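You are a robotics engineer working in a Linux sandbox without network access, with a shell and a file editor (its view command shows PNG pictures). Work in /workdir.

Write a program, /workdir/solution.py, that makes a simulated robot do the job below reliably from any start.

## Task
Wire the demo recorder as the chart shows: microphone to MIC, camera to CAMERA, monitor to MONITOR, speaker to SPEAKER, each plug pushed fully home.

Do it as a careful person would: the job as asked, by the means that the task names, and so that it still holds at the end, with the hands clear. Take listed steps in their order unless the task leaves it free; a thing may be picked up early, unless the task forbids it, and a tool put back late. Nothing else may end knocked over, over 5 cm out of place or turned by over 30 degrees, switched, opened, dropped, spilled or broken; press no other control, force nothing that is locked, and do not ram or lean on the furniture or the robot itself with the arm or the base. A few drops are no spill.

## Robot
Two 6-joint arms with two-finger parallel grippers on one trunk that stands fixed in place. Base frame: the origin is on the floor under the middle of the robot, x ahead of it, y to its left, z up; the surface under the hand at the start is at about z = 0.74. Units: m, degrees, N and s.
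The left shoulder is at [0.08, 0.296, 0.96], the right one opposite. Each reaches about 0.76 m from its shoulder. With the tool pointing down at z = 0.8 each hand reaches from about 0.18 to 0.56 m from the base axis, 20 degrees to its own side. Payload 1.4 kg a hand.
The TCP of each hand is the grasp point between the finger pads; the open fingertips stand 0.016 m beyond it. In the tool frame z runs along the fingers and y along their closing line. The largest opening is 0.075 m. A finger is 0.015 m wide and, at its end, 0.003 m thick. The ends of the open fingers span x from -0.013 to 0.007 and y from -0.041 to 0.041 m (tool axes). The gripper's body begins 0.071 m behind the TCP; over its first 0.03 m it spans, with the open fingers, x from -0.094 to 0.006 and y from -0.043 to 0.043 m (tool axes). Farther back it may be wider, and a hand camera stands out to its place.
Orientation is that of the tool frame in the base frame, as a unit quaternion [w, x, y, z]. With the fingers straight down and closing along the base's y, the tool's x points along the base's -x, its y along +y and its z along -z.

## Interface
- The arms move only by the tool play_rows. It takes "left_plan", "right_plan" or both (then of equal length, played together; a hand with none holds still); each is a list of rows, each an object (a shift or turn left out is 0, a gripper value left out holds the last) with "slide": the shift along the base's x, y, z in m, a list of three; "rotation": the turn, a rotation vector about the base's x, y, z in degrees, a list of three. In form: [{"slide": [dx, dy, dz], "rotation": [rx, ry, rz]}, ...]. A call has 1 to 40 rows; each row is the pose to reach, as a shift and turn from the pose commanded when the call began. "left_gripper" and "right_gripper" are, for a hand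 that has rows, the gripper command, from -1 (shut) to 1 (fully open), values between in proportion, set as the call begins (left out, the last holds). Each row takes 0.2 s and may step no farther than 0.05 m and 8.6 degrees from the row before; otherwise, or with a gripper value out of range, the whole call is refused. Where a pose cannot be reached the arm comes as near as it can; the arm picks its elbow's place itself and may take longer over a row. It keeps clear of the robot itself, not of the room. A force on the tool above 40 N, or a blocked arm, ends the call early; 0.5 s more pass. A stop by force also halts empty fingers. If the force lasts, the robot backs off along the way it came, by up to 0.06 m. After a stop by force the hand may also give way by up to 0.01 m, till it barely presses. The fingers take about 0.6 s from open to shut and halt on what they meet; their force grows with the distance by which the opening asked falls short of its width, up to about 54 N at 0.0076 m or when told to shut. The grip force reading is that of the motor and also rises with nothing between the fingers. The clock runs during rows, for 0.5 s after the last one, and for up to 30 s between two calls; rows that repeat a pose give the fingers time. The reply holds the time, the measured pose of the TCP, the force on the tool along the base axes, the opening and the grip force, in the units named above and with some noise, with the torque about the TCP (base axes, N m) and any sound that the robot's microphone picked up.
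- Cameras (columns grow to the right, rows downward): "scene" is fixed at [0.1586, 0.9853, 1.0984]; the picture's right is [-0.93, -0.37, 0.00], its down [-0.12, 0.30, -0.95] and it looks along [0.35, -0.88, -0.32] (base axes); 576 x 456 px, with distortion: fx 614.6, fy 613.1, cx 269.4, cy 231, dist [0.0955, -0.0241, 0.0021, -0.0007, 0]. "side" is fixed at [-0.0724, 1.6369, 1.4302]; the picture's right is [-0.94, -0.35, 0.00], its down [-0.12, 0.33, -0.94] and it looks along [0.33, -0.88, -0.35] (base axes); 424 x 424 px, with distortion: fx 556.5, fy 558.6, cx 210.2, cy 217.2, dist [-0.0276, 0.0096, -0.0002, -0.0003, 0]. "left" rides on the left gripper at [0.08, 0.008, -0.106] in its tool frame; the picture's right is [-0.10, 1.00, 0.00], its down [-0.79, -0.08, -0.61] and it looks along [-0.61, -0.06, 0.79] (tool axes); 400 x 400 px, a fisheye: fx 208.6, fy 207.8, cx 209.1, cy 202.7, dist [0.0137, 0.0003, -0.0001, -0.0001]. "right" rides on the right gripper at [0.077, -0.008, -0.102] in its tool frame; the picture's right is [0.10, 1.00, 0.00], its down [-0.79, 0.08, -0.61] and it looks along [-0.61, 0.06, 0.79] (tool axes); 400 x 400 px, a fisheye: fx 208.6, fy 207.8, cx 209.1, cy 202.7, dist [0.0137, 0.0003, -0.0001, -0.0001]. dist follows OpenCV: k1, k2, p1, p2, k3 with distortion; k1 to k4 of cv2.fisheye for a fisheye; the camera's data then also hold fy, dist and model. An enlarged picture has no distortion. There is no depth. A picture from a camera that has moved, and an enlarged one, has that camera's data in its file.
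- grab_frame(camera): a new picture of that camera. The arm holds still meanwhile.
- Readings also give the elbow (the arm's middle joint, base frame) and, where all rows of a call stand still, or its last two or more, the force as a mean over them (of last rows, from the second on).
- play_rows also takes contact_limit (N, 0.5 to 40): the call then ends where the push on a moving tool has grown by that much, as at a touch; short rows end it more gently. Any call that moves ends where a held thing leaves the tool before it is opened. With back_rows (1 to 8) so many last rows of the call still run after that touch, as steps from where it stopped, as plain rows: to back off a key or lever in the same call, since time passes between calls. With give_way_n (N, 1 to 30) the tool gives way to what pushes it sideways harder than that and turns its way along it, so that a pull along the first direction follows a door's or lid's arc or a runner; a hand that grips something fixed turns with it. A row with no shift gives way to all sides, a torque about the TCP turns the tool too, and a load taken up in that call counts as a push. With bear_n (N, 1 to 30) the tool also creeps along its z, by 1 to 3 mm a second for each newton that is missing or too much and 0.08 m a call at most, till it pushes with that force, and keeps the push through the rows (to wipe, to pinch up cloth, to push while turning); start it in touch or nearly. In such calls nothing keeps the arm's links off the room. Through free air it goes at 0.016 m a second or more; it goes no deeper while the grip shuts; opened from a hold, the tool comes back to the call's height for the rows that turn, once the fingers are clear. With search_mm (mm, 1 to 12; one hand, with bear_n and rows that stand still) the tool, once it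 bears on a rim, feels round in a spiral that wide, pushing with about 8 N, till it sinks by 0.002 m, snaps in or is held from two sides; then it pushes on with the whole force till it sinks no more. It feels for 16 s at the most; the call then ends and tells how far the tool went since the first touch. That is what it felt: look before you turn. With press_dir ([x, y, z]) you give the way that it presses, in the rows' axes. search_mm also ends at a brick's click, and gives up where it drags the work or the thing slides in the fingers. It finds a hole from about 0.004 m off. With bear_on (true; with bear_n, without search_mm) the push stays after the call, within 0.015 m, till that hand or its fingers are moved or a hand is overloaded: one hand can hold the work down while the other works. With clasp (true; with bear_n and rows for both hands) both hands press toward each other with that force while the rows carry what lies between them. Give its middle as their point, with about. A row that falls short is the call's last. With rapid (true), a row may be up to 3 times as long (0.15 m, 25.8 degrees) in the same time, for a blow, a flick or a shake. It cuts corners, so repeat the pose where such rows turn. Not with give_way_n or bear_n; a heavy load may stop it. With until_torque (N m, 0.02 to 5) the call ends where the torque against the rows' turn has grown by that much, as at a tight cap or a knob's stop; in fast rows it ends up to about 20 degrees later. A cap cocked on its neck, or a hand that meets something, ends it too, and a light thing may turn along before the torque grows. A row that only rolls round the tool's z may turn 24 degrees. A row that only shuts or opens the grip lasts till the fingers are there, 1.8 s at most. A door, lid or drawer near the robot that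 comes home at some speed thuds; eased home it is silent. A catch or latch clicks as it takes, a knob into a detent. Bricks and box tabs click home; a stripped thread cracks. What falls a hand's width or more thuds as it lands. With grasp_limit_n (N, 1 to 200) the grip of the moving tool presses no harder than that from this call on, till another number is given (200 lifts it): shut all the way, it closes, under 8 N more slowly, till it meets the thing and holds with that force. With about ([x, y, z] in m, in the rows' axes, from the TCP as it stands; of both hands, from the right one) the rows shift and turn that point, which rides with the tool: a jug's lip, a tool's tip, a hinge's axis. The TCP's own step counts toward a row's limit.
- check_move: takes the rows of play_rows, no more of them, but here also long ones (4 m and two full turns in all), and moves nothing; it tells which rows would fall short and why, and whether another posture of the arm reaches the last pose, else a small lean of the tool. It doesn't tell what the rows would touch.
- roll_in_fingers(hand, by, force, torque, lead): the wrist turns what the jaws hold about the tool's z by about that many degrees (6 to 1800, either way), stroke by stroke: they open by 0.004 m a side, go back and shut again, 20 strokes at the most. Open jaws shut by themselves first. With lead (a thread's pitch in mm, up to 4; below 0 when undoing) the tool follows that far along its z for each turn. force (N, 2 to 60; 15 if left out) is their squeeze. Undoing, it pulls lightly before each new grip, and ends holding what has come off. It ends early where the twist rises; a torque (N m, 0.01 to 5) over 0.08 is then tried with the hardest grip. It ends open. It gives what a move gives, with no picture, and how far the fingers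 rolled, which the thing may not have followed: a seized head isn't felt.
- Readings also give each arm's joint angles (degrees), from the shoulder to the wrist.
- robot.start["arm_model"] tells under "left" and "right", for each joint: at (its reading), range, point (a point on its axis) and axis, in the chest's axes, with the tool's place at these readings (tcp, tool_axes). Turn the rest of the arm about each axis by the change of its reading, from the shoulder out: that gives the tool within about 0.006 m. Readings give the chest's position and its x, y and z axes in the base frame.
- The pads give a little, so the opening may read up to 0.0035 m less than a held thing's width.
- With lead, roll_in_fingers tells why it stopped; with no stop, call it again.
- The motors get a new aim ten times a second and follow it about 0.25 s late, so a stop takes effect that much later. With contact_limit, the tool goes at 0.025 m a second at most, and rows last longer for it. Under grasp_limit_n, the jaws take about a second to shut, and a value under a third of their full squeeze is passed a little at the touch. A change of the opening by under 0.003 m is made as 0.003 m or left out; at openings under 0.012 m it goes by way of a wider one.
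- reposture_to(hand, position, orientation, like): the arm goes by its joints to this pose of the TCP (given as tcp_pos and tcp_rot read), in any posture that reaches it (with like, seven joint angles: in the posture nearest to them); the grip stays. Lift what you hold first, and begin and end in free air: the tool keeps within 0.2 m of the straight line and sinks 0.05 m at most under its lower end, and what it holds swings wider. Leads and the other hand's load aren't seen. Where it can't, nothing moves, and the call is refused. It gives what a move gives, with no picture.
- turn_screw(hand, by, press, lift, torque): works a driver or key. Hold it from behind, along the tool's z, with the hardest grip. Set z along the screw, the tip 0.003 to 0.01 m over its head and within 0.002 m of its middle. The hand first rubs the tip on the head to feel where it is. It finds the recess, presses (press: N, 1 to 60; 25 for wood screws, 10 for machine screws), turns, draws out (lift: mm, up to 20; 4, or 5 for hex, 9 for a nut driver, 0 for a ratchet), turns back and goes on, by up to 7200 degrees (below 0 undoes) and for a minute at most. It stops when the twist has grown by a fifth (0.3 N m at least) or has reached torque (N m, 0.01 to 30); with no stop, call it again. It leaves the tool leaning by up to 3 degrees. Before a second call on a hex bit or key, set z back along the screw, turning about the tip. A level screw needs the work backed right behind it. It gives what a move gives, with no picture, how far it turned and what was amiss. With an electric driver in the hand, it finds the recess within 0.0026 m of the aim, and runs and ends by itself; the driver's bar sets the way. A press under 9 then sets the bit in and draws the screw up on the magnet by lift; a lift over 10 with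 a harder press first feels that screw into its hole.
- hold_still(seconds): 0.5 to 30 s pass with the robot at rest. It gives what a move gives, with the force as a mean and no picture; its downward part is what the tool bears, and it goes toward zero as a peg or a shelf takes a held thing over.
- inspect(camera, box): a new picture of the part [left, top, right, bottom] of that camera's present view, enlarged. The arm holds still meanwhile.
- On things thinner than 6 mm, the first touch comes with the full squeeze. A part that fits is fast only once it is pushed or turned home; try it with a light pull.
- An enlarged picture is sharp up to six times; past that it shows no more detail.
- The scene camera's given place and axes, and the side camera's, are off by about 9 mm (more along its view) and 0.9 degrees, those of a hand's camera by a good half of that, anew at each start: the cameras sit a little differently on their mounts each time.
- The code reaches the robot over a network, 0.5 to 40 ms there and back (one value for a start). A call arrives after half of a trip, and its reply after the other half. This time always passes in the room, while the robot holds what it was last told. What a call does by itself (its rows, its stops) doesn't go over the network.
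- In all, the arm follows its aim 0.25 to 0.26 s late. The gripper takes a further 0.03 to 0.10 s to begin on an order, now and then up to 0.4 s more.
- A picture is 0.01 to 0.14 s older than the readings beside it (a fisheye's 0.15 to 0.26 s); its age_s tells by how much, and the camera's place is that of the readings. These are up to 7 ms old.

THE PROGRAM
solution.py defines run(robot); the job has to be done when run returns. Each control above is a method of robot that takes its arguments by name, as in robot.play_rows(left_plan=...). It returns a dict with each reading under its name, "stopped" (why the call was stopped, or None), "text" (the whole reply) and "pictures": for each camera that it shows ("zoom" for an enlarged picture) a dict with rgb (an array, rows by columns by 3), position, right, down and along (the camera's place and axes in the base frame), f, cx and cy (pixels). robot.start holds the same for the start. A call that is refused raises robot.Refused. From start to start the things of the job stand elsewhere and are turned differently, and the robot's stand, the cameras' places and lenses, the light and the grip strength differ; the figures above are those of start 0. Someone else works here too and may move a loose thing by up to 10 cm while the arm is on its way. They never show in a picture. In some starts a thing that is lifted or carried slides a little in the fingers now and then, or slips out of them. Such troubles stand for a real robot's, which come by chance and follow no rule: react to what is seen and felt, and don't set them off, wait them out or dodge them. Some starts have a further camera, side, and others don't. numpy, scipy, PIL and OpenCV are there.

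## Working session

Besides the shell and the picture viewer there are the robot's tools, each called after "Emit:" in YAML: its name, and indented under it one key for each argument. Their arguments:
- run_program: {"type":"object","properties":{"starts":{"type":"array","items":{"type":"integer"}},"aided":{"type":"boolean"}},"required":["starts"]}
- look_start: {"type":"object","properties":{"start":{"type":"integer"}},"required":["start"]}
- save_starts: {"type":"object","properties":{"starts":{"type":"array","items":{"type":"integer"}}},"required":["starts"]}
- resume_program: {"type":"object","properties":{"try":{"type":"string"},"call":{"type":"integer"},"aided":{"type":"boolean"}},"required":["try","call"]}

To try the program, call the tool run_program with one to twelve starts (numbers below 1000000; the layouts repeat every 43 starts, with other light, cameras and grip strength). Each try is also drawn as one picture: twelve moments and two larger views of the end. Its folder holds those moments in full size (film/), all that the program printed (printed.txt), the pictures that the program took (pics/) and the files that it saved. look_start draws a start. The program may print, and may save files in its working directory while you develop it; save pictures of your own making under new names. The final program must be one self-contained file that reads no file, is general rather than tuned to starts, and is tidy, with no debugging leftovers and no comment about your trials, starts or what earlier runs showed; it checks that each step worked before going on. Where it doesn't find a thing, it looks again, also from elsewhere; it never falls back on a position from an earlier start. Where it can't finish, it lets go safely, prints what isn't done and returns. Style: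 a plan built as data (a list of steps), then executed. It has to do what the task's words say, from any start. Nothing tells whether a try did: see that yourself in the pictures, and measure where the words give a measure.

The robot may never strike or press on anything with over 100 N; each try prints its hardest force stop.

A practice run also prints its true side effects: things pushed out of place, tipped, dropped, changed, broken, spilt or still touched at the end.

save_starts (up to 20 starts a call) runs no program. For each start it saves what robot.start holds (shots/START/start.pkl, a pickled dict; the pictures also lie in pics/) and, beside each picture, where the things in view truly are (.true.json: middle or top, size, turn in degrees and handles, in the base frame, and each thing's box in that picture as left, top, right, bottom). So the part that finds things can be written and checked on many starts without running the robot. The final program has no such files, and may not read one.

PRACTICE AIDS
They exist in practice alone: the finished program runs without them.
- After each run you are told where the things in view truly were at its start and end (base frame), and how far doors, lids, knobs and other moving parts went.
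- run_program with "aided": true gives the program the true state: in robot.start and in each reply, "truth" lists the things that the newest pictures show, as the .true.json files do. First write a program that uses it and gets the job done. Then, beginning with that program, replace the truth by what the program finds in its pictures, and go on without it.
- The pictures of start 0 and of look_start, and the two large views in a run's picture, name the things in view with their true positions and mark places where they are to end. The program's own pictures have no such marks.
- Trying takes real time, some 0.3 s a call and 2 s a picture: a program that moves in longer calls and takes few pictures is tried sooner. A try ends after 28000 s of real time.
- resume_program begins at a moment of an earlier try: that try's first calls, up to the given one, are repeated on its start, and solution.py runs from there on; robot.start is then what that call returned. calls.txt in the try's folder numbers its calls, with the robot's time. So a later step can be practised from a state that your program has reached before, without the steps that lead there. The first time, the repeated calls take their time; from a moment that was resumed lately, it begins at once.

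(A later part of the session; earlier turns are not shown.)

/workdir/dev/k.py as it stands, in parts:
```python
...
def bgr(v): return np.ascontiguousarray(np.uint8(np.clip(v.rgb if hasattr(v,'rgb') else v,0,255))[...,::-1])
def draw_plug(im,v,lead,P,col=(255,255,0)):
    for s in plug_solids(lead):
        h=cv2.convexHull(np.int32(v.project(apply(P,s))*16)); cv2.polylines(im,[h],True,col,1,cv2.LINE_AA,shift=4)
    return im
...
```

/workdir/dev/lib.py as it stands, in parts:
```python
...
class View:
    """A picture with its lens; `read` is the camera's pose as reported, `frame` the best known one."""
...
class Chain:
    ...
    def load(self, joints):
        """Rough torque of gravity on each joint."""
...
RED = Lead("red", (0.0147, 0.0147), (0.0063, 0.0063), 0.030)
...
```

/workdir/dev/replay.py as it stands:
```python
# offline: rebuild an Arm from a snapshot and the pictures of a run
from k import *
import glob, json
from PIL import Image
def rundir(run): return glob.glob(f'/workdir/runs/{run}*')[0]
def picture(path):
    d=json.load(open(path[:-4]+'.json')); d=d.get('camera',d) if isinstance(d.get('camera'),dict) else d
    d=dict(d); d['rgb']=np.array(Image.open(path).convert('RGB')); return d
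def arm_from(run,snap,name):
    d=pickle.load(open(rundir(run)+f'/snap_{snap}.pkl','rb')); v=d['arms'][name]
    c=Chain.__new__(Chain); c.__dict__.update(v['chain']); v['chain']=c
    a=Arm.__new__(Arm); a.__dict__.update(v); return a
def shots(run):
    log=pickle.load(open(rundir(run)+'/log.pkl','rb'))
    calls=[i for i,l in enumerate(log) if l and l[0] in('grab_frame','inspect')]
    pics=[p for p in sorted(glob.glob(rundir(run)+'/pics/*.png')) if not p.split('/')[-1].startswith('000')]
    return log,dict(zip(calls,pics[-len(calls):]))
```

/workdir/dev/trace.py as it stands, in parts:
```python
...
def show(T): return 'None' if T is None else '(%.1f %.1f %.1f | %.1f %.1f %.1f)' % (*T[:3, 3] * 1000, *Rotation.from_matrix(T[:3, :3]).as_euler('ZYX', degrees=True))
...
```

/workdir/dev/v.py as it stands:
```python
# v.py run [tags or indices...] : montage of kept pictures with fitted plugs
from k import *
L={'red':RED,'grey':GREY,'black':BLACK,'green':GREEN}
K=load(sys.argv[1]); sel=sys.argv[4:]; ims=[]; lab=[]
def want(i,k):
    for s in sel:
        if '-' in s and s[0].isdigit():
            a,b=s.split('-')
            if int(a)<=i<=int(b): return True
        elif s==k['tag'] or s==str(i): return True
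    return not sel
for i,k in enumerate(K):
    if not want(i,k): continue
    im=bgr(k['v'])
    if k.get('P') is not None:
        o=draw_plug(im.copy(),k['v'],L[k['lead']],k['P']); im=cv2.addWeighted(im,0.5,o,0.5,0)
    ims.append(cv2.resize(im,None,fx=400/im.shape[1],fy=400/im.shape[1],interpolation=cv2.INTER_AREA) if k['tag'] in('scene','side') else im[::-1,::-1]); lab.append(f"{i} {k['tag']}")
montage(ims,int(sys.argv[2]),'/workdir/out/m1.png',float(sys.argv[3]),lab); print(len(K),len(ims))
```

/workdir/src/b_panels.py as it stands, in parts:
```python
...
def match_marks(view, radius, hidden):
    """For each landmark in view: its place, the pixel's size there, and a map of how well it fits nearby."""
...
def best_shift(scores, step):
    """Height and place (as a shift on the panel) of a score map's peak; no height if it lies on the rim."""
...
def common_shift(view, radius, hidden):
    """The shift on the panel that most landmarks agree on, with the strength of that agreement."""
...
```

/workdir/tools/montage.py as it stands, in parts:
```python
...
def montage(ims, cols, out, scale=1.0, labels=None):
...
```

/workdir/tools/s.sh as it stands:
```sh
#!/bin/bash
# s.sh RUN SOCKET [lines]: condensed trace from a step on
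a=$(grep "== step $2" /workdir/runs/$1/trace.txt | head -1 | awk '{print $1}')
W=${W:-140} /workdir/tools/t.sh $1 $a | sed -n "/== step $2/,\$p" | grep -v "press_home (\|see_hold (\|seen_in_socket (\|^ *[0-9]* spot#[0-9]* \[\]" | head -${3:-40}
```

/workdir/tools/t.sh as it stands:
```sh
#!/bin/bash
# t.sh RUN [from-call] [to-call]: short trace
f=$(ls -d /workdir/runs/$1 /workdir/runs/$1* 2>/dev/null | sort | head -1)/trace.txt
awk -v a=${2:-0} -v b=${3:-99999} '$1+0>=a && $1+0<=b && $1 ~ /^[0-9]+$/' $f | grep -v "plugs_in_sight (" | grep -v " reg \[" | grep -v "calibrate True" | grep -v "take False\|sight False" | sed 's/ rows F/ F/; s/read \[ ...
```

```bash
cd /workdir && grep -B6 -A8 "out of sight" runs/025_start9/trace.txt | cut -c1-150; tools/s.sh 025_start11 CAMERA 14;  grep -A12 "step CAMERA" runs/025_start11/trace.txt | grep "fit#" | cut -c1-130
```

```text
 253   touch (2.1 165.6 39.7 | -0.2 0.1 0.1) F 4 f [-10.   2.   4.] w 19.7 from [-3.4 -0.8  2.2]
 255   press_home (2.0 165.4 39.4 | -0.4 0.5 0.4) F 4 f [-12.   2.   4.] w 19.7
 257   press_home (2.7 165.7 40.1 | 0.0 0.4 0.3) F 7 f [-14.   5.   3.] w 19.7
 259   press_home (4.3 165.8 39.7 | 0.1 0.5 0.2) F 11 f [-18.   3.   3.] w 19.7
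 261   press_home (4.5 165.7 39.5 | -0.1 0.3 0.3) F 11 f [-12.  -1.   6.] w 19.7
 263   reg#77 grip_under_load False [ 0.  0.  0. -0. -0. -0.]
 263 !! connect/attempt/insert/finish/press_home/feel the panel is out of sight
 263  recover w 19.7
 270   fit#79 seen_in_socket (-19.5 166.1 40.0 | -0.3 1.0 0.2) q 0.89 rel (-3.5 0.1 -0.0 | -0.3 1.0 0.2)
 270   fit#80 seen_in_socket (-20.0 165.9 40.0 | -0.9 2.8 0.0) q 0.82 rel (2.0 -0.1 -0.0 | -0.9 2.8 0.0)
 270  in socket (-19.5 166.1 40.0 | -0.3 1.0 0.2)
 277   push_again (6.0 165.7 39.9 | -0.1 -0.5 0.1) F 15 f [-20.   2.   2.] w 19.7
 279   press_home (5.9 165.7 40.1 | -0.2 0.0 0.0) F 4 f [-8.  3.  1.] w 20.2
 281   press_home (6.1 165.5 40.3 | -0.4 0.1 -0.1) F 7 f [-11.   2.   1.] w 20.2
 283   press_home (6.2 165.8 40.2 | -0.2 0.1 -0.1) F 11 f [-15.   2.   1.] w 20.2
 138 == step CAMERA
 140 spot#38 [('0.52', '-134 468 180'), ('0.49', '121 450 -170')]
 144 spot#43 [('0.65', '-135 465 180'), ('0.52', '123 448 -170')]
 146 plug (128.5 454.7 6.2 | 178.3 -1.1 -0.3)
 149 fit#49 take (125.8 460.6 6.4 | 178.2 -1.5 -0.3) q 0.87 rel (2.8 -5.9 0.1 | -0.1 -0.5 0.0)
 150 !! connect/attempt/turn_round/take something lies under the fingers
 150 recover w 37.0
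 156 spot#52 [('0.46', '110 450 -170')]
 159 spot#55 [('0.67', '-137 465 180'), ('0.61', '124 450 -170')]
 165 spot#61 [('0.97', '-145 466 180'), ('0.50', '-123 465 0'), ('0.45', '-205 330 90'), ('0.42', '-167 466 180')]
 167 plug (-144.1 465.7 6.3 | 177.5 0.5 0.3)
 170 fit#66 take (-139.3 462.5 6.2 | 177.1 -0.3 0.4) q 0.95 rel (-5.0 3.0 -0.1 | -0.4 -0.8 0.1)
 173 took at (-144.1 465.7 4.4 | -2.5 24.0 0.0) w 19.9
 177 laid (-133.6 321.8 64.6 | 125.4 22.5 0.9)
 141   fit#39 plugs_in_sight (-137.9 467.4 6.7 | -179.8 0.2 2.0) q 0.52 rel (4.1 0.5 0.7 | 0.2 0.2 2.0)
 141   fit#40 plugs_in_sight (-136.5 467.3 6.2 | -1.7 0.3 -0.5) q 0.38 rel (-2.7 -0.6 0.2 | -1.7 0.3 -0.5)
 142   fit#41 plugs_in_sight (127.0 452.1 5.8 | -173.0 -4.3 -0.9) q 0.14 rel (-6.0 -1.1 -0.2 | -3.0 -4.3 -0.9)
 142   fit#42 plugs_in_sight (124.8 455.1 6.0 | 13.6 -1.2 0.5) q 0.35 rel (4.4 4.5 0.0 | 3.6 -1.2 0.5)
 145   fit#44 plugs_in_sight (-136.3 465.1 6.7 | 176.8 2.1 1.8) q 0.54 rel (1.6 -0.2 0.7 | -3.2 2.1 1.8)
 145   fit#45 plugs_in_sight (-134.8 465.3 6.0 | -2.2 0.2 -0.8) q 0.45 rel (-0.1 0.3 -0.0 | -2.2 0.2 -0.8)
 146   fit#46 plugs_in_sight (128.5 454.7 6.2 | 178.3 -1.1 -0.3) q 0.83 rel (-6.3 -5.7 0.2 | -11.7 -1.1 -0.3)
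 146   fit#47 plugs_in_sight (128.3 454.1 6.1 | -0.3 -0.1 1.3) q 0.77 rel (6.0 5.2 0.1 | -10.3 -0.1 1.3)
```

```bash
cd /workdir && python3 dev/v.py 025_start11 4 0.8 38 39 41 44 46 49 50 51 && cp out/m1.png out/a.png && cat > dev/t_reg.py <<'EOF'
from replay import *
ims=[];lab=[]
for run,cs in(('025_start13',(114,)),('025_start9',(260,262))):
  log,P=shots(run)
  for c in cs:
    v=View(picture(P[c])); ims.append(bgr(v)[::-1,::-1]); lab.append(str(c+1))
K=load('025_start13'); k=[k for k in K if k['tag']=='see_hold' and k['lead']=='red'][-1]
ims.append(draw_plug(bgr(k['v']),k['v'],RED,k['P'])[::-1,::-1]); lab.append('hold')
montage(ims,4,'/workdir/out/m1.png',0.8,lab)
a=cv2.imread('/workdir/out/a.png');b=cv2.imread('/workdir/out/m1.png');cv2.imwrite('/workdir/out/m1.png',np.vstack([a,b]))
EOF
cd dev && python3 t_reg.py
```

```text
155 8
```

View /workdir/out/m1.png

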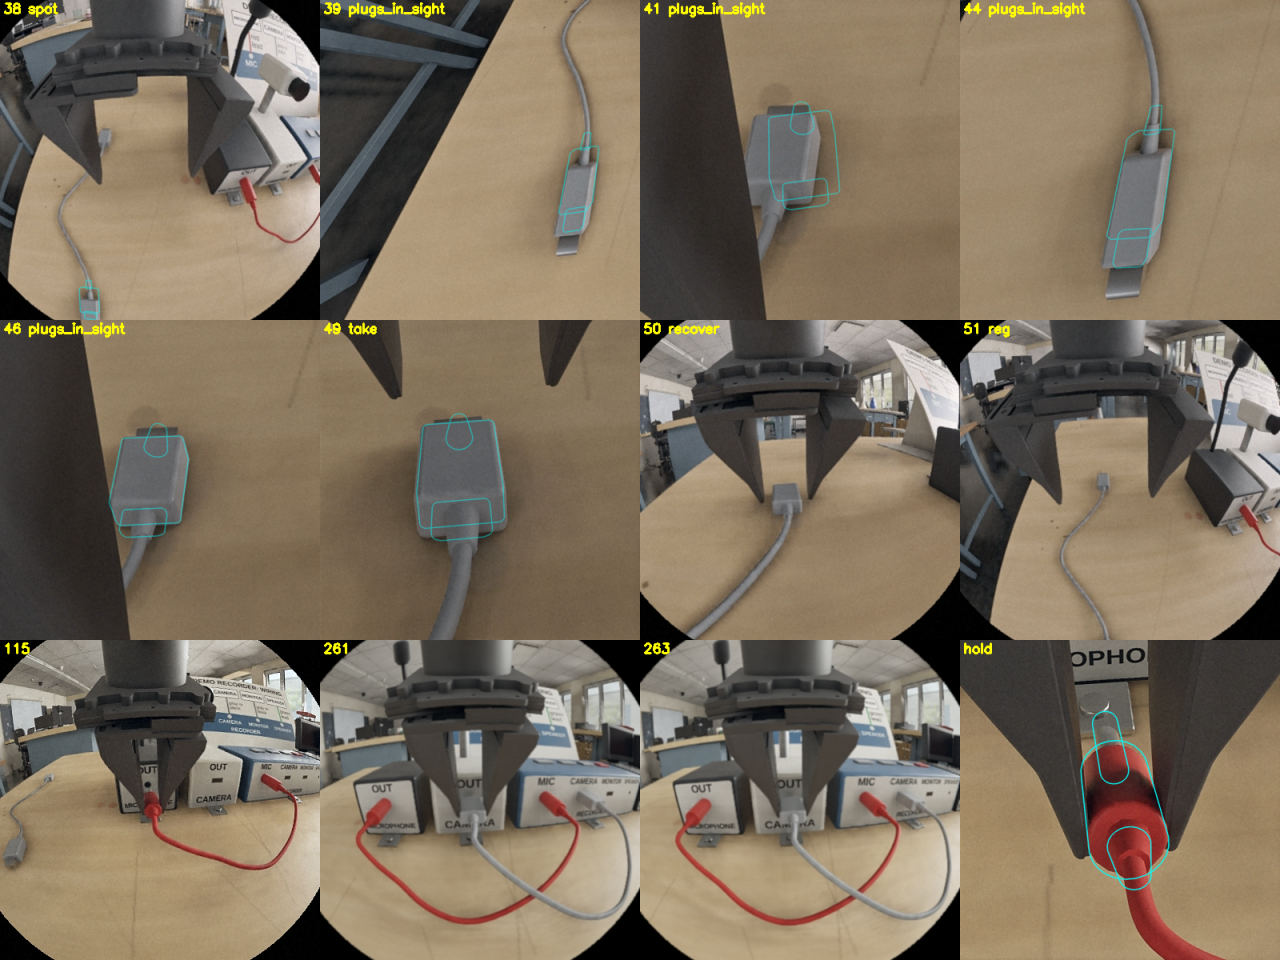

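```bash
cd /workdir && sed -n 60,152p src/b_panels.py; python3 - <<'EOF'
import re,glob,collections
out=collections.defaultdict(list)
for f in sorted(glob.glob('/workdir/runs/025*/trace.txt')):
    for part in open(f).read().split('== step ')[1:]:
        s=part.split()[0]; d={}
        for m in re.finditer(r'press_home \((\S+) .*?\) F (\d+)',part): d[int(m[2])]=float(m[1])
        if d: out[s.lower()].append([d.get(F,np.nan) for F in(4,7,11,15,18)] if (np:=__import__('numpy')) else 0)
for s,v in out.items():
    v=np.array(v); print(s,'min',np.nanmin(v,0),'2nd',np.sort(v,0)[1],'med',np.nanmedian(v,0))
EOF
```

```text
    wide, high = int(width / 2 / step), int(height / 2 / step)
    rows, columns = np.mgrid[-high:high + 1, -wide:wide + 1] * step / INK_STEP
    return -cv2.remap(soft, np.float32(columns + column - first), np.float32(rows + row), cv2.INTER_LINEAR)


def match_marks(view, radius, hidden):
    """For each landmark in view: its place, the pixel's size there, and a map of how well it fits nearby."""
    grey = view.rgb.mean(2)
    for index, (y, z, _, _) in enumerate(MARKS):
        point = np.array([0, y, z])
        if view.frame[0, 3] > -0.02 or not view.sees(point, 6):
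            continue
        pixels = view.project(point + [[0, 0, 0], [0, 0.001, 0], [0, 0, 0.001]])
        grain = 0.001 / np.linalg.norm(pixels[1:] - pixels[0], axis=1)
        if grain.max() > 0.0035 or hidden[int(pixels[0, 1]), int(pixels[0, 0])]:
            continue
        step = INK_STEP if grain.min() < 0.0004 and radius < 0.005 else 0.0005
        wanted = mark_picture(index, step, *np.maximum(1, np.round(0.8 * grain / INK_STEP)))
        high, wide = np.array(wanted.shape) // 2 + int(radius / step)
        down, right = np.mgrid[-high:high + 1, -wide:wide + 1] * step
        seen = view.sample(point - np.dstack([0 * down, right, down]), grey)
        yield point, grain.min(), step, cv2.matchTemplate(seen, wanted, cv2.TM_CCOEFF_NORMED)


def best_shift(scores, step):
    """Height and place (as a shift on the panel) of a score map's peak; no height if it lies on the rim."""
    row, column = np.unravel_index(scores.argmax(), scores.shape)
    middle = len(scores) // 2
    if max(abs(row - middle), abs(column - middle)) == middle:
        return 0, np.zeros(3)
    fine = [(a - c) / (2 * (a - 2 * b + c) - 1e-9)
            for a, b, c in (scores[row, column - 1:column + 2], scores[row - 1:row + 2, column])]
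    return scores[row, column], -step * np.array([0, column - middle + fine[0], row - middle + fine[1]])


def sight_marks(view, radius, hidden):
    found = []
    for point, grain, step, scores in match_marks(view, radius, hidden):
        score, shift = best_shift(scores, step)
        if score > 0.74:
            local = view.local(point + shift)
            found.append(Sighting(point, unit(local), np.hypot(0.00012, 0.17 * grain) / np.linalg.norm(local)))
    return found


def common_shift(view, radius, hidden):
    """The shift on the panel that most landmarks agree on, with the strength of that agreement."""
    votes = np.zeros((2 * int(radius / 0.0005) + 1,) * 2, np.float32)
    for point, _, step, scores in match_marks(view, radius, hidden):
        aside = abs(point[1] - view.frame[1, 3])
        slack = 2 * int((0.001 + 0.05 * aside) / step) + 1
        votes += cv2.dilate(np.clip(scores - 0.45, 0, 1) ** 2, np.ones((slack, slack))) / (1 + (aside / 0.15) ** 2)
    return best_shift(cv2.GaussianBlur(votes, (0, 0), 1.5), 0.0005)


def sighting_errors(camera, sightings):
    points, rays, spreads = (np.array(part) for part in zip(*sightings))
    return (unit(apply(inverse(camera), points)) - rays) / spreads[:, None]


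def guess_rows(views):
    """Likely poses of the row frame in the base frame, best first, from the recorder's blue top and red key."""
    step, half = 0.005, 36
    x, y = np.mgrid[-0.15:0.85:step, -0.8:0.8:step]
    plane = np.dstack([x, y, np.full_like(x, BENCH_HEIGHT + 0.069)])
    layers = []
    for view in views:
        red, green, blue = np.log(cv2.GaussianBlur(view.rgb, (0, 0), 0.8) + 12).transpose(2, 0, 1)
        shown = view.sees(plane)
        layers.append([shown * view.sample(plane, np.float32(np.clip(tint, 0, 1)))
                       for tint in ((blue - red - 0.15) / 0.25, (red - np.maximum(green, blue) - 0.45) / 0.3)])
    offsets = np.dstack(np.mgrid[-half:half + 1, -half:half + 1] * step)
    guesses = []
    for heading in range(-75, 76, 3):
        ahead, aside = (offsets @ level(0, 0, 0, heading)[:2, :2] - (0.055, 0)).transpose(2, 0, 1)
        top = (abs(ahead) < 0.055) & (abs(aside) < 0.115)
        rim = (abs(ahead) < 0.085) & (abs(aside) < 0.15) & ~top
        key = np.uint8((abs(ahead) < 0.015) & (abs(aside + 0.06) < 0.015))
        shape = np.float32(top / top.sum() - rim / rim.sum())
        score = sum(cv2.dilate(np.float32(np.maximum(0, cv2.filter2D(np.float32(blue), -1, shape))
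                                          * (1 + cv2.dilate(np.float32(red), key).clip(0))), np.ones((3, 3)))
                    for blue, red in layers)
        score = cv2.GaussianBlur(score, (0, 0), 1.5)
        facing = x * np.cos(heading * DEG) + y * np.sin(heading * DEG)
        score *= (facing > 0.3) & (np.hypot(x, y) < 0.62)
        best = np.unravel_index(score.argmax(), score.shape)
        guesses.append((score[best], x[best], y[best], heading))
    rows = []
    for score, *place, heading in sorted(guesses, reverse=True):
        row = level(*place, BENCH_HEIGHT, heading)
        if score > 0.15 and all(np.linalg.norm(gap(row, other) * [1, 1, 1, 0, 0, 0.2]) > 0.04 for other in rows):
            rows.append(row)
    return rows[:4]
mic min [11.5 12.2 17.5 19.4 19.8] 2nd [11.7 17.2 17.6 19.5 20. ] med [17.6  17.6  18.55 25.15 29.9 ]
microphone min [ 2.7 10.3 10.7 11.1 11.9] 2nd [ 9.9 10.5 11.4 15.9 16.9] med [11.1  14.15 17.35 18.25 23.2 ]
camera min [1.5 2.1 2.6 4.6 4.7] 2nd [1.8 2.3 3.3 4.8 5. ] med [2.5 3.  4.3 8.9 5.2]
monitor min [1.9 2.1 2.7 4.8 5.2] 2nd [1.9 2.3 2.8 4.8 5.2] med [2.5  2.95 4.25 9.05 6.6 ]
speaker min [3.7 4.7 7.4 8.6 9.2] 2nd [3.7 4.8 7.9 8.8 9.4] med [ 4.2  7.7  8.9  9.5 10. ]
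```

```bash
cd /workdir/dev && cat > t_reg.py <<'EOF'
from replay import *
K=load('025_start9'); k=K[77]; v=k['v']; print(show(v.frame))
print(common_shift(v,0.015,k['hidden']))
for r in (0.015,0.007):
  print([(int(p[1]*1e3),int(p[2]*1e3),'%.2f'%best_shift(sc,st)[0],tuple((best_shift(sc,st)[1][1:]*1e3).round(1).tolist())) for p,g,st,sc in match_marks(v,r,k['hidden'])])
EOF
python3 t_reg.py; sed -n 1,45p ../src/b_panels.py; grep -c "False" ../runs/025*/trace.txt; grep -h "reg#.*False" ../runs/025*/trace.txt | awk '{print $3}' | sort | uniq -c
```

```text
(-147.6 177.5 103.9 | 85.5 -1.0 110.5)
(np.float32(1.6814677), array([-0.  ,  0.  ,  0.01]))
[(255, 57, '0.95', (1.0, 4.4)), (275, 13, '0.64', (-12.0, -5.0)), (255, 13, '0.94', (0.8, 6.4)), (234, 13, '0.95', (1.3, 6.4)), (166, 57, '0.74', (3.7, 4.6)), (180, 13, '0.73', (3.1, 6.4)), (152, 13, '0.43', (-3.9, -7.1)), (84, 57, '0.92', (6.9, 4.7)), (40, 57, '0.93', (9.1, 4.7)), (16, 57, '0.94', (10.9, 4.7)), (-15, 57, '0.95', (12.1, 4.7)), (-39, 57, '0.95', (14.7, 4.7)), (-71, 57, '0.00', (0.0, 0.0)), (21, 13, '0.92', (11.2, 7.2)), (0, 13, '0.78', (12.5, 6.9)), (-20, 13, '0.67', (10.3, -3.8)), (255, 40, '0.47', (-1.2, 7.7)), (166, 40, '0.41', (-11.4, -0.7)), (84, 40, '0.52', (9.9, 5.1)), (28, 40, '0.00', (0.0, 0.0)), (-28, 40, '0.98', (13.6, 5.7)), (-84, 40, '0.00', (0.0, 0.0))]
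[(255, 57, '0.95', (1.0, 4.4)), (275, 13, '0.00', (0.0, 0.0)), (255, 13, '0.94', (0.8, 6.4)), (234, 13, '0.95', (1.3, 6.4)), (166, 57, '0.74', (3.7, 4.6)), (180, 13, '0.73', (3.1, 6.4)), (152, 13, '0.00', (0.0, 0.0)), (84, 57, '0.00', (0.0, 0.0)), (40, 57, '0.00', (0.0, 0.0)), (16, 57, '0.56', (4.1, 4.5)), (-15, 57, '0.86', (-3.8, 5.0)), (-39, 57, '0.65', (-6.2, 4.7)), (-71, 57, '0.88', (-1.5, 4.7)), (21, 13, '0.00', (0.0, 0.0)), (0, 13, '0.00', (0.0, 0.0)), (-20, 13, '0.00', (0.0, 0.0)), (255, 40, '0.00', (0.0, 0.0)), (166, 40, '0.00', (0.0, 0.0)), (84, 40, '0.00', (0.0, 0.0)), (28, 40, '0.00', (0.0, 0.0)), (-28, 40, '0.00', (0.0, 0.0)), (-84, 40, '0.00', (0.0, 0.0))]


# ---------------------------------------------------------------- the devices and their panels

# Letter metrics in thousandths of an em: advance, left and right edge of the ink.
GLYPHS = dict(A=(722, 25, 699), C=(722, 41, 692), D=(722, 67, 680), E=(667, 67, 628), H=(722, 67, 655),
              I=(278, 67, 211), K=(722, 67, 714), M=(833, 67, 766), N=(722, 67, 655), O=(778, 41, 736),
              P=(667, 67, 633), R=(722, 67, 703), S=(667, 29, 627), T=(611, 11, 599), U=(722, 60, 661))
# Lettering, in mm: text, y and z of its middle, em size.
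UPPER, LOWER = 57.85, 13.65
WORDS = (("OUT", 255.3, UPPER, 11.8), ("MICROPHONE", 255.1, LOWER, 8.7), ("OUT", 166.3, UPPER, 11.8),
         ("CAMERA", 166.3, LOWER, 12.3), ("MIC", 84.3, UPPER, 11.7), ("CAMERA", 28.4, UPPER, 10.65),
         ("MONITOR", -27.6, UPPER, 9.93), ("SPEAKER", -83.5, UPPER, 9.66), ("RECORDER", 0.45, LOWER, 10.48),
         ("IN", -165.4, UPPER, 12), ("MONITOR", -165.5, LOWER, 12.24), ("IN", -259.4, UPPER, 12),
         ("SPEAKER", -259.3, LOWER, 12.27))
# Sockets, in mm: y of the middle, width and height (equal for a round one).
SOCKETS = {"microphone": (255, 7.4, 7.4), "camera": (166, 15.2, 5.6), "MIC": (84, 7.4, 7.4),
           "CAMERA": (28, 15.2, 5.6), "MONITOR": (-28, 15.2, 5.6), "SPEAKER": (-84, 4.5, 4.5),
           "monitor": (-166, 15.2, 5.6), "speaker": (-260, 4.5, 4.5)}
INK_STEP, INK_LEFT, INK_TOP = 0.0002, 0.32, 0.07

Sighting = namedtuple("Sighting", "point ray spread")


def draw_panels():
    """The ink on the panels as one picture, and the landmarks in it (y, z, width, height)."""
    font, marks = ImageFont.load_default(200), []
    ink = np.zeros((700, 6400), np.float32)
    for text, y, z, em in WORDS:
        y = begin = y + sum(GLYPHS[letter][0] for letter in text) * em / 2000
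        top, bottom = round(700 - 10 * z - 3.45 * em), round(700 - 10 * z + 3.45 * em)
        for letter in text:
            glyph = Image.new("L", (300, 300))
            ImageDraw.Draw(glyph).text((30, 10), letter, 255, font, stroke_width=6)
            advance, first, last = np.array(GLYPHS[letter]) * em / 1000
            left, right = round(3200 - 10 * (y - first)), round(3200 - 10 * (y - last))
            ink[top:bottom, left:right] = cv2.resize(np.float32(glyph.crop(glyph.getbbox())) / 255,
                                                     (right - left, bottom - top), interpolation=cv2.INTER_AREA)
            y -= advance
        cuts = np.linspace(begin + 1.2, y - 1.2, max(1, round((begin - y) / 22)) + 1)
        marks += [((a + b) / 2, z, a - b, 0.69 * em + 3.4) for a, b in zip(cuts, cuts[1:])]
    up, across = np.ogrid[69.95:0:-0.1, 319.95:-320:-0.1]
    up = up - SOCKET_HEIGHT * 1000
    for y, width, height in SOCKETS.values():
        ink[np.hypot(across - y, up) < width / 2 if width == height
../runs/025_start11/trace.txt:3
../runs/025_start12/trace.txt:1
../runs/025_start13/trace.txt:12
../runs/025_start2/trace.txt:4
../runs/025_start4/trace.txt:3
../runs/025_start5/trace.txt:2
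../runs/025_start6/trace.txt:13
../runs/025_start7/trace.txt:2
../runs/025_start8/trace.txt:3
../runs/025_start9/trace.txt:14
     14 find_devices
      1 grip_under_load
     31 plugs_in_sight
      9 take
```

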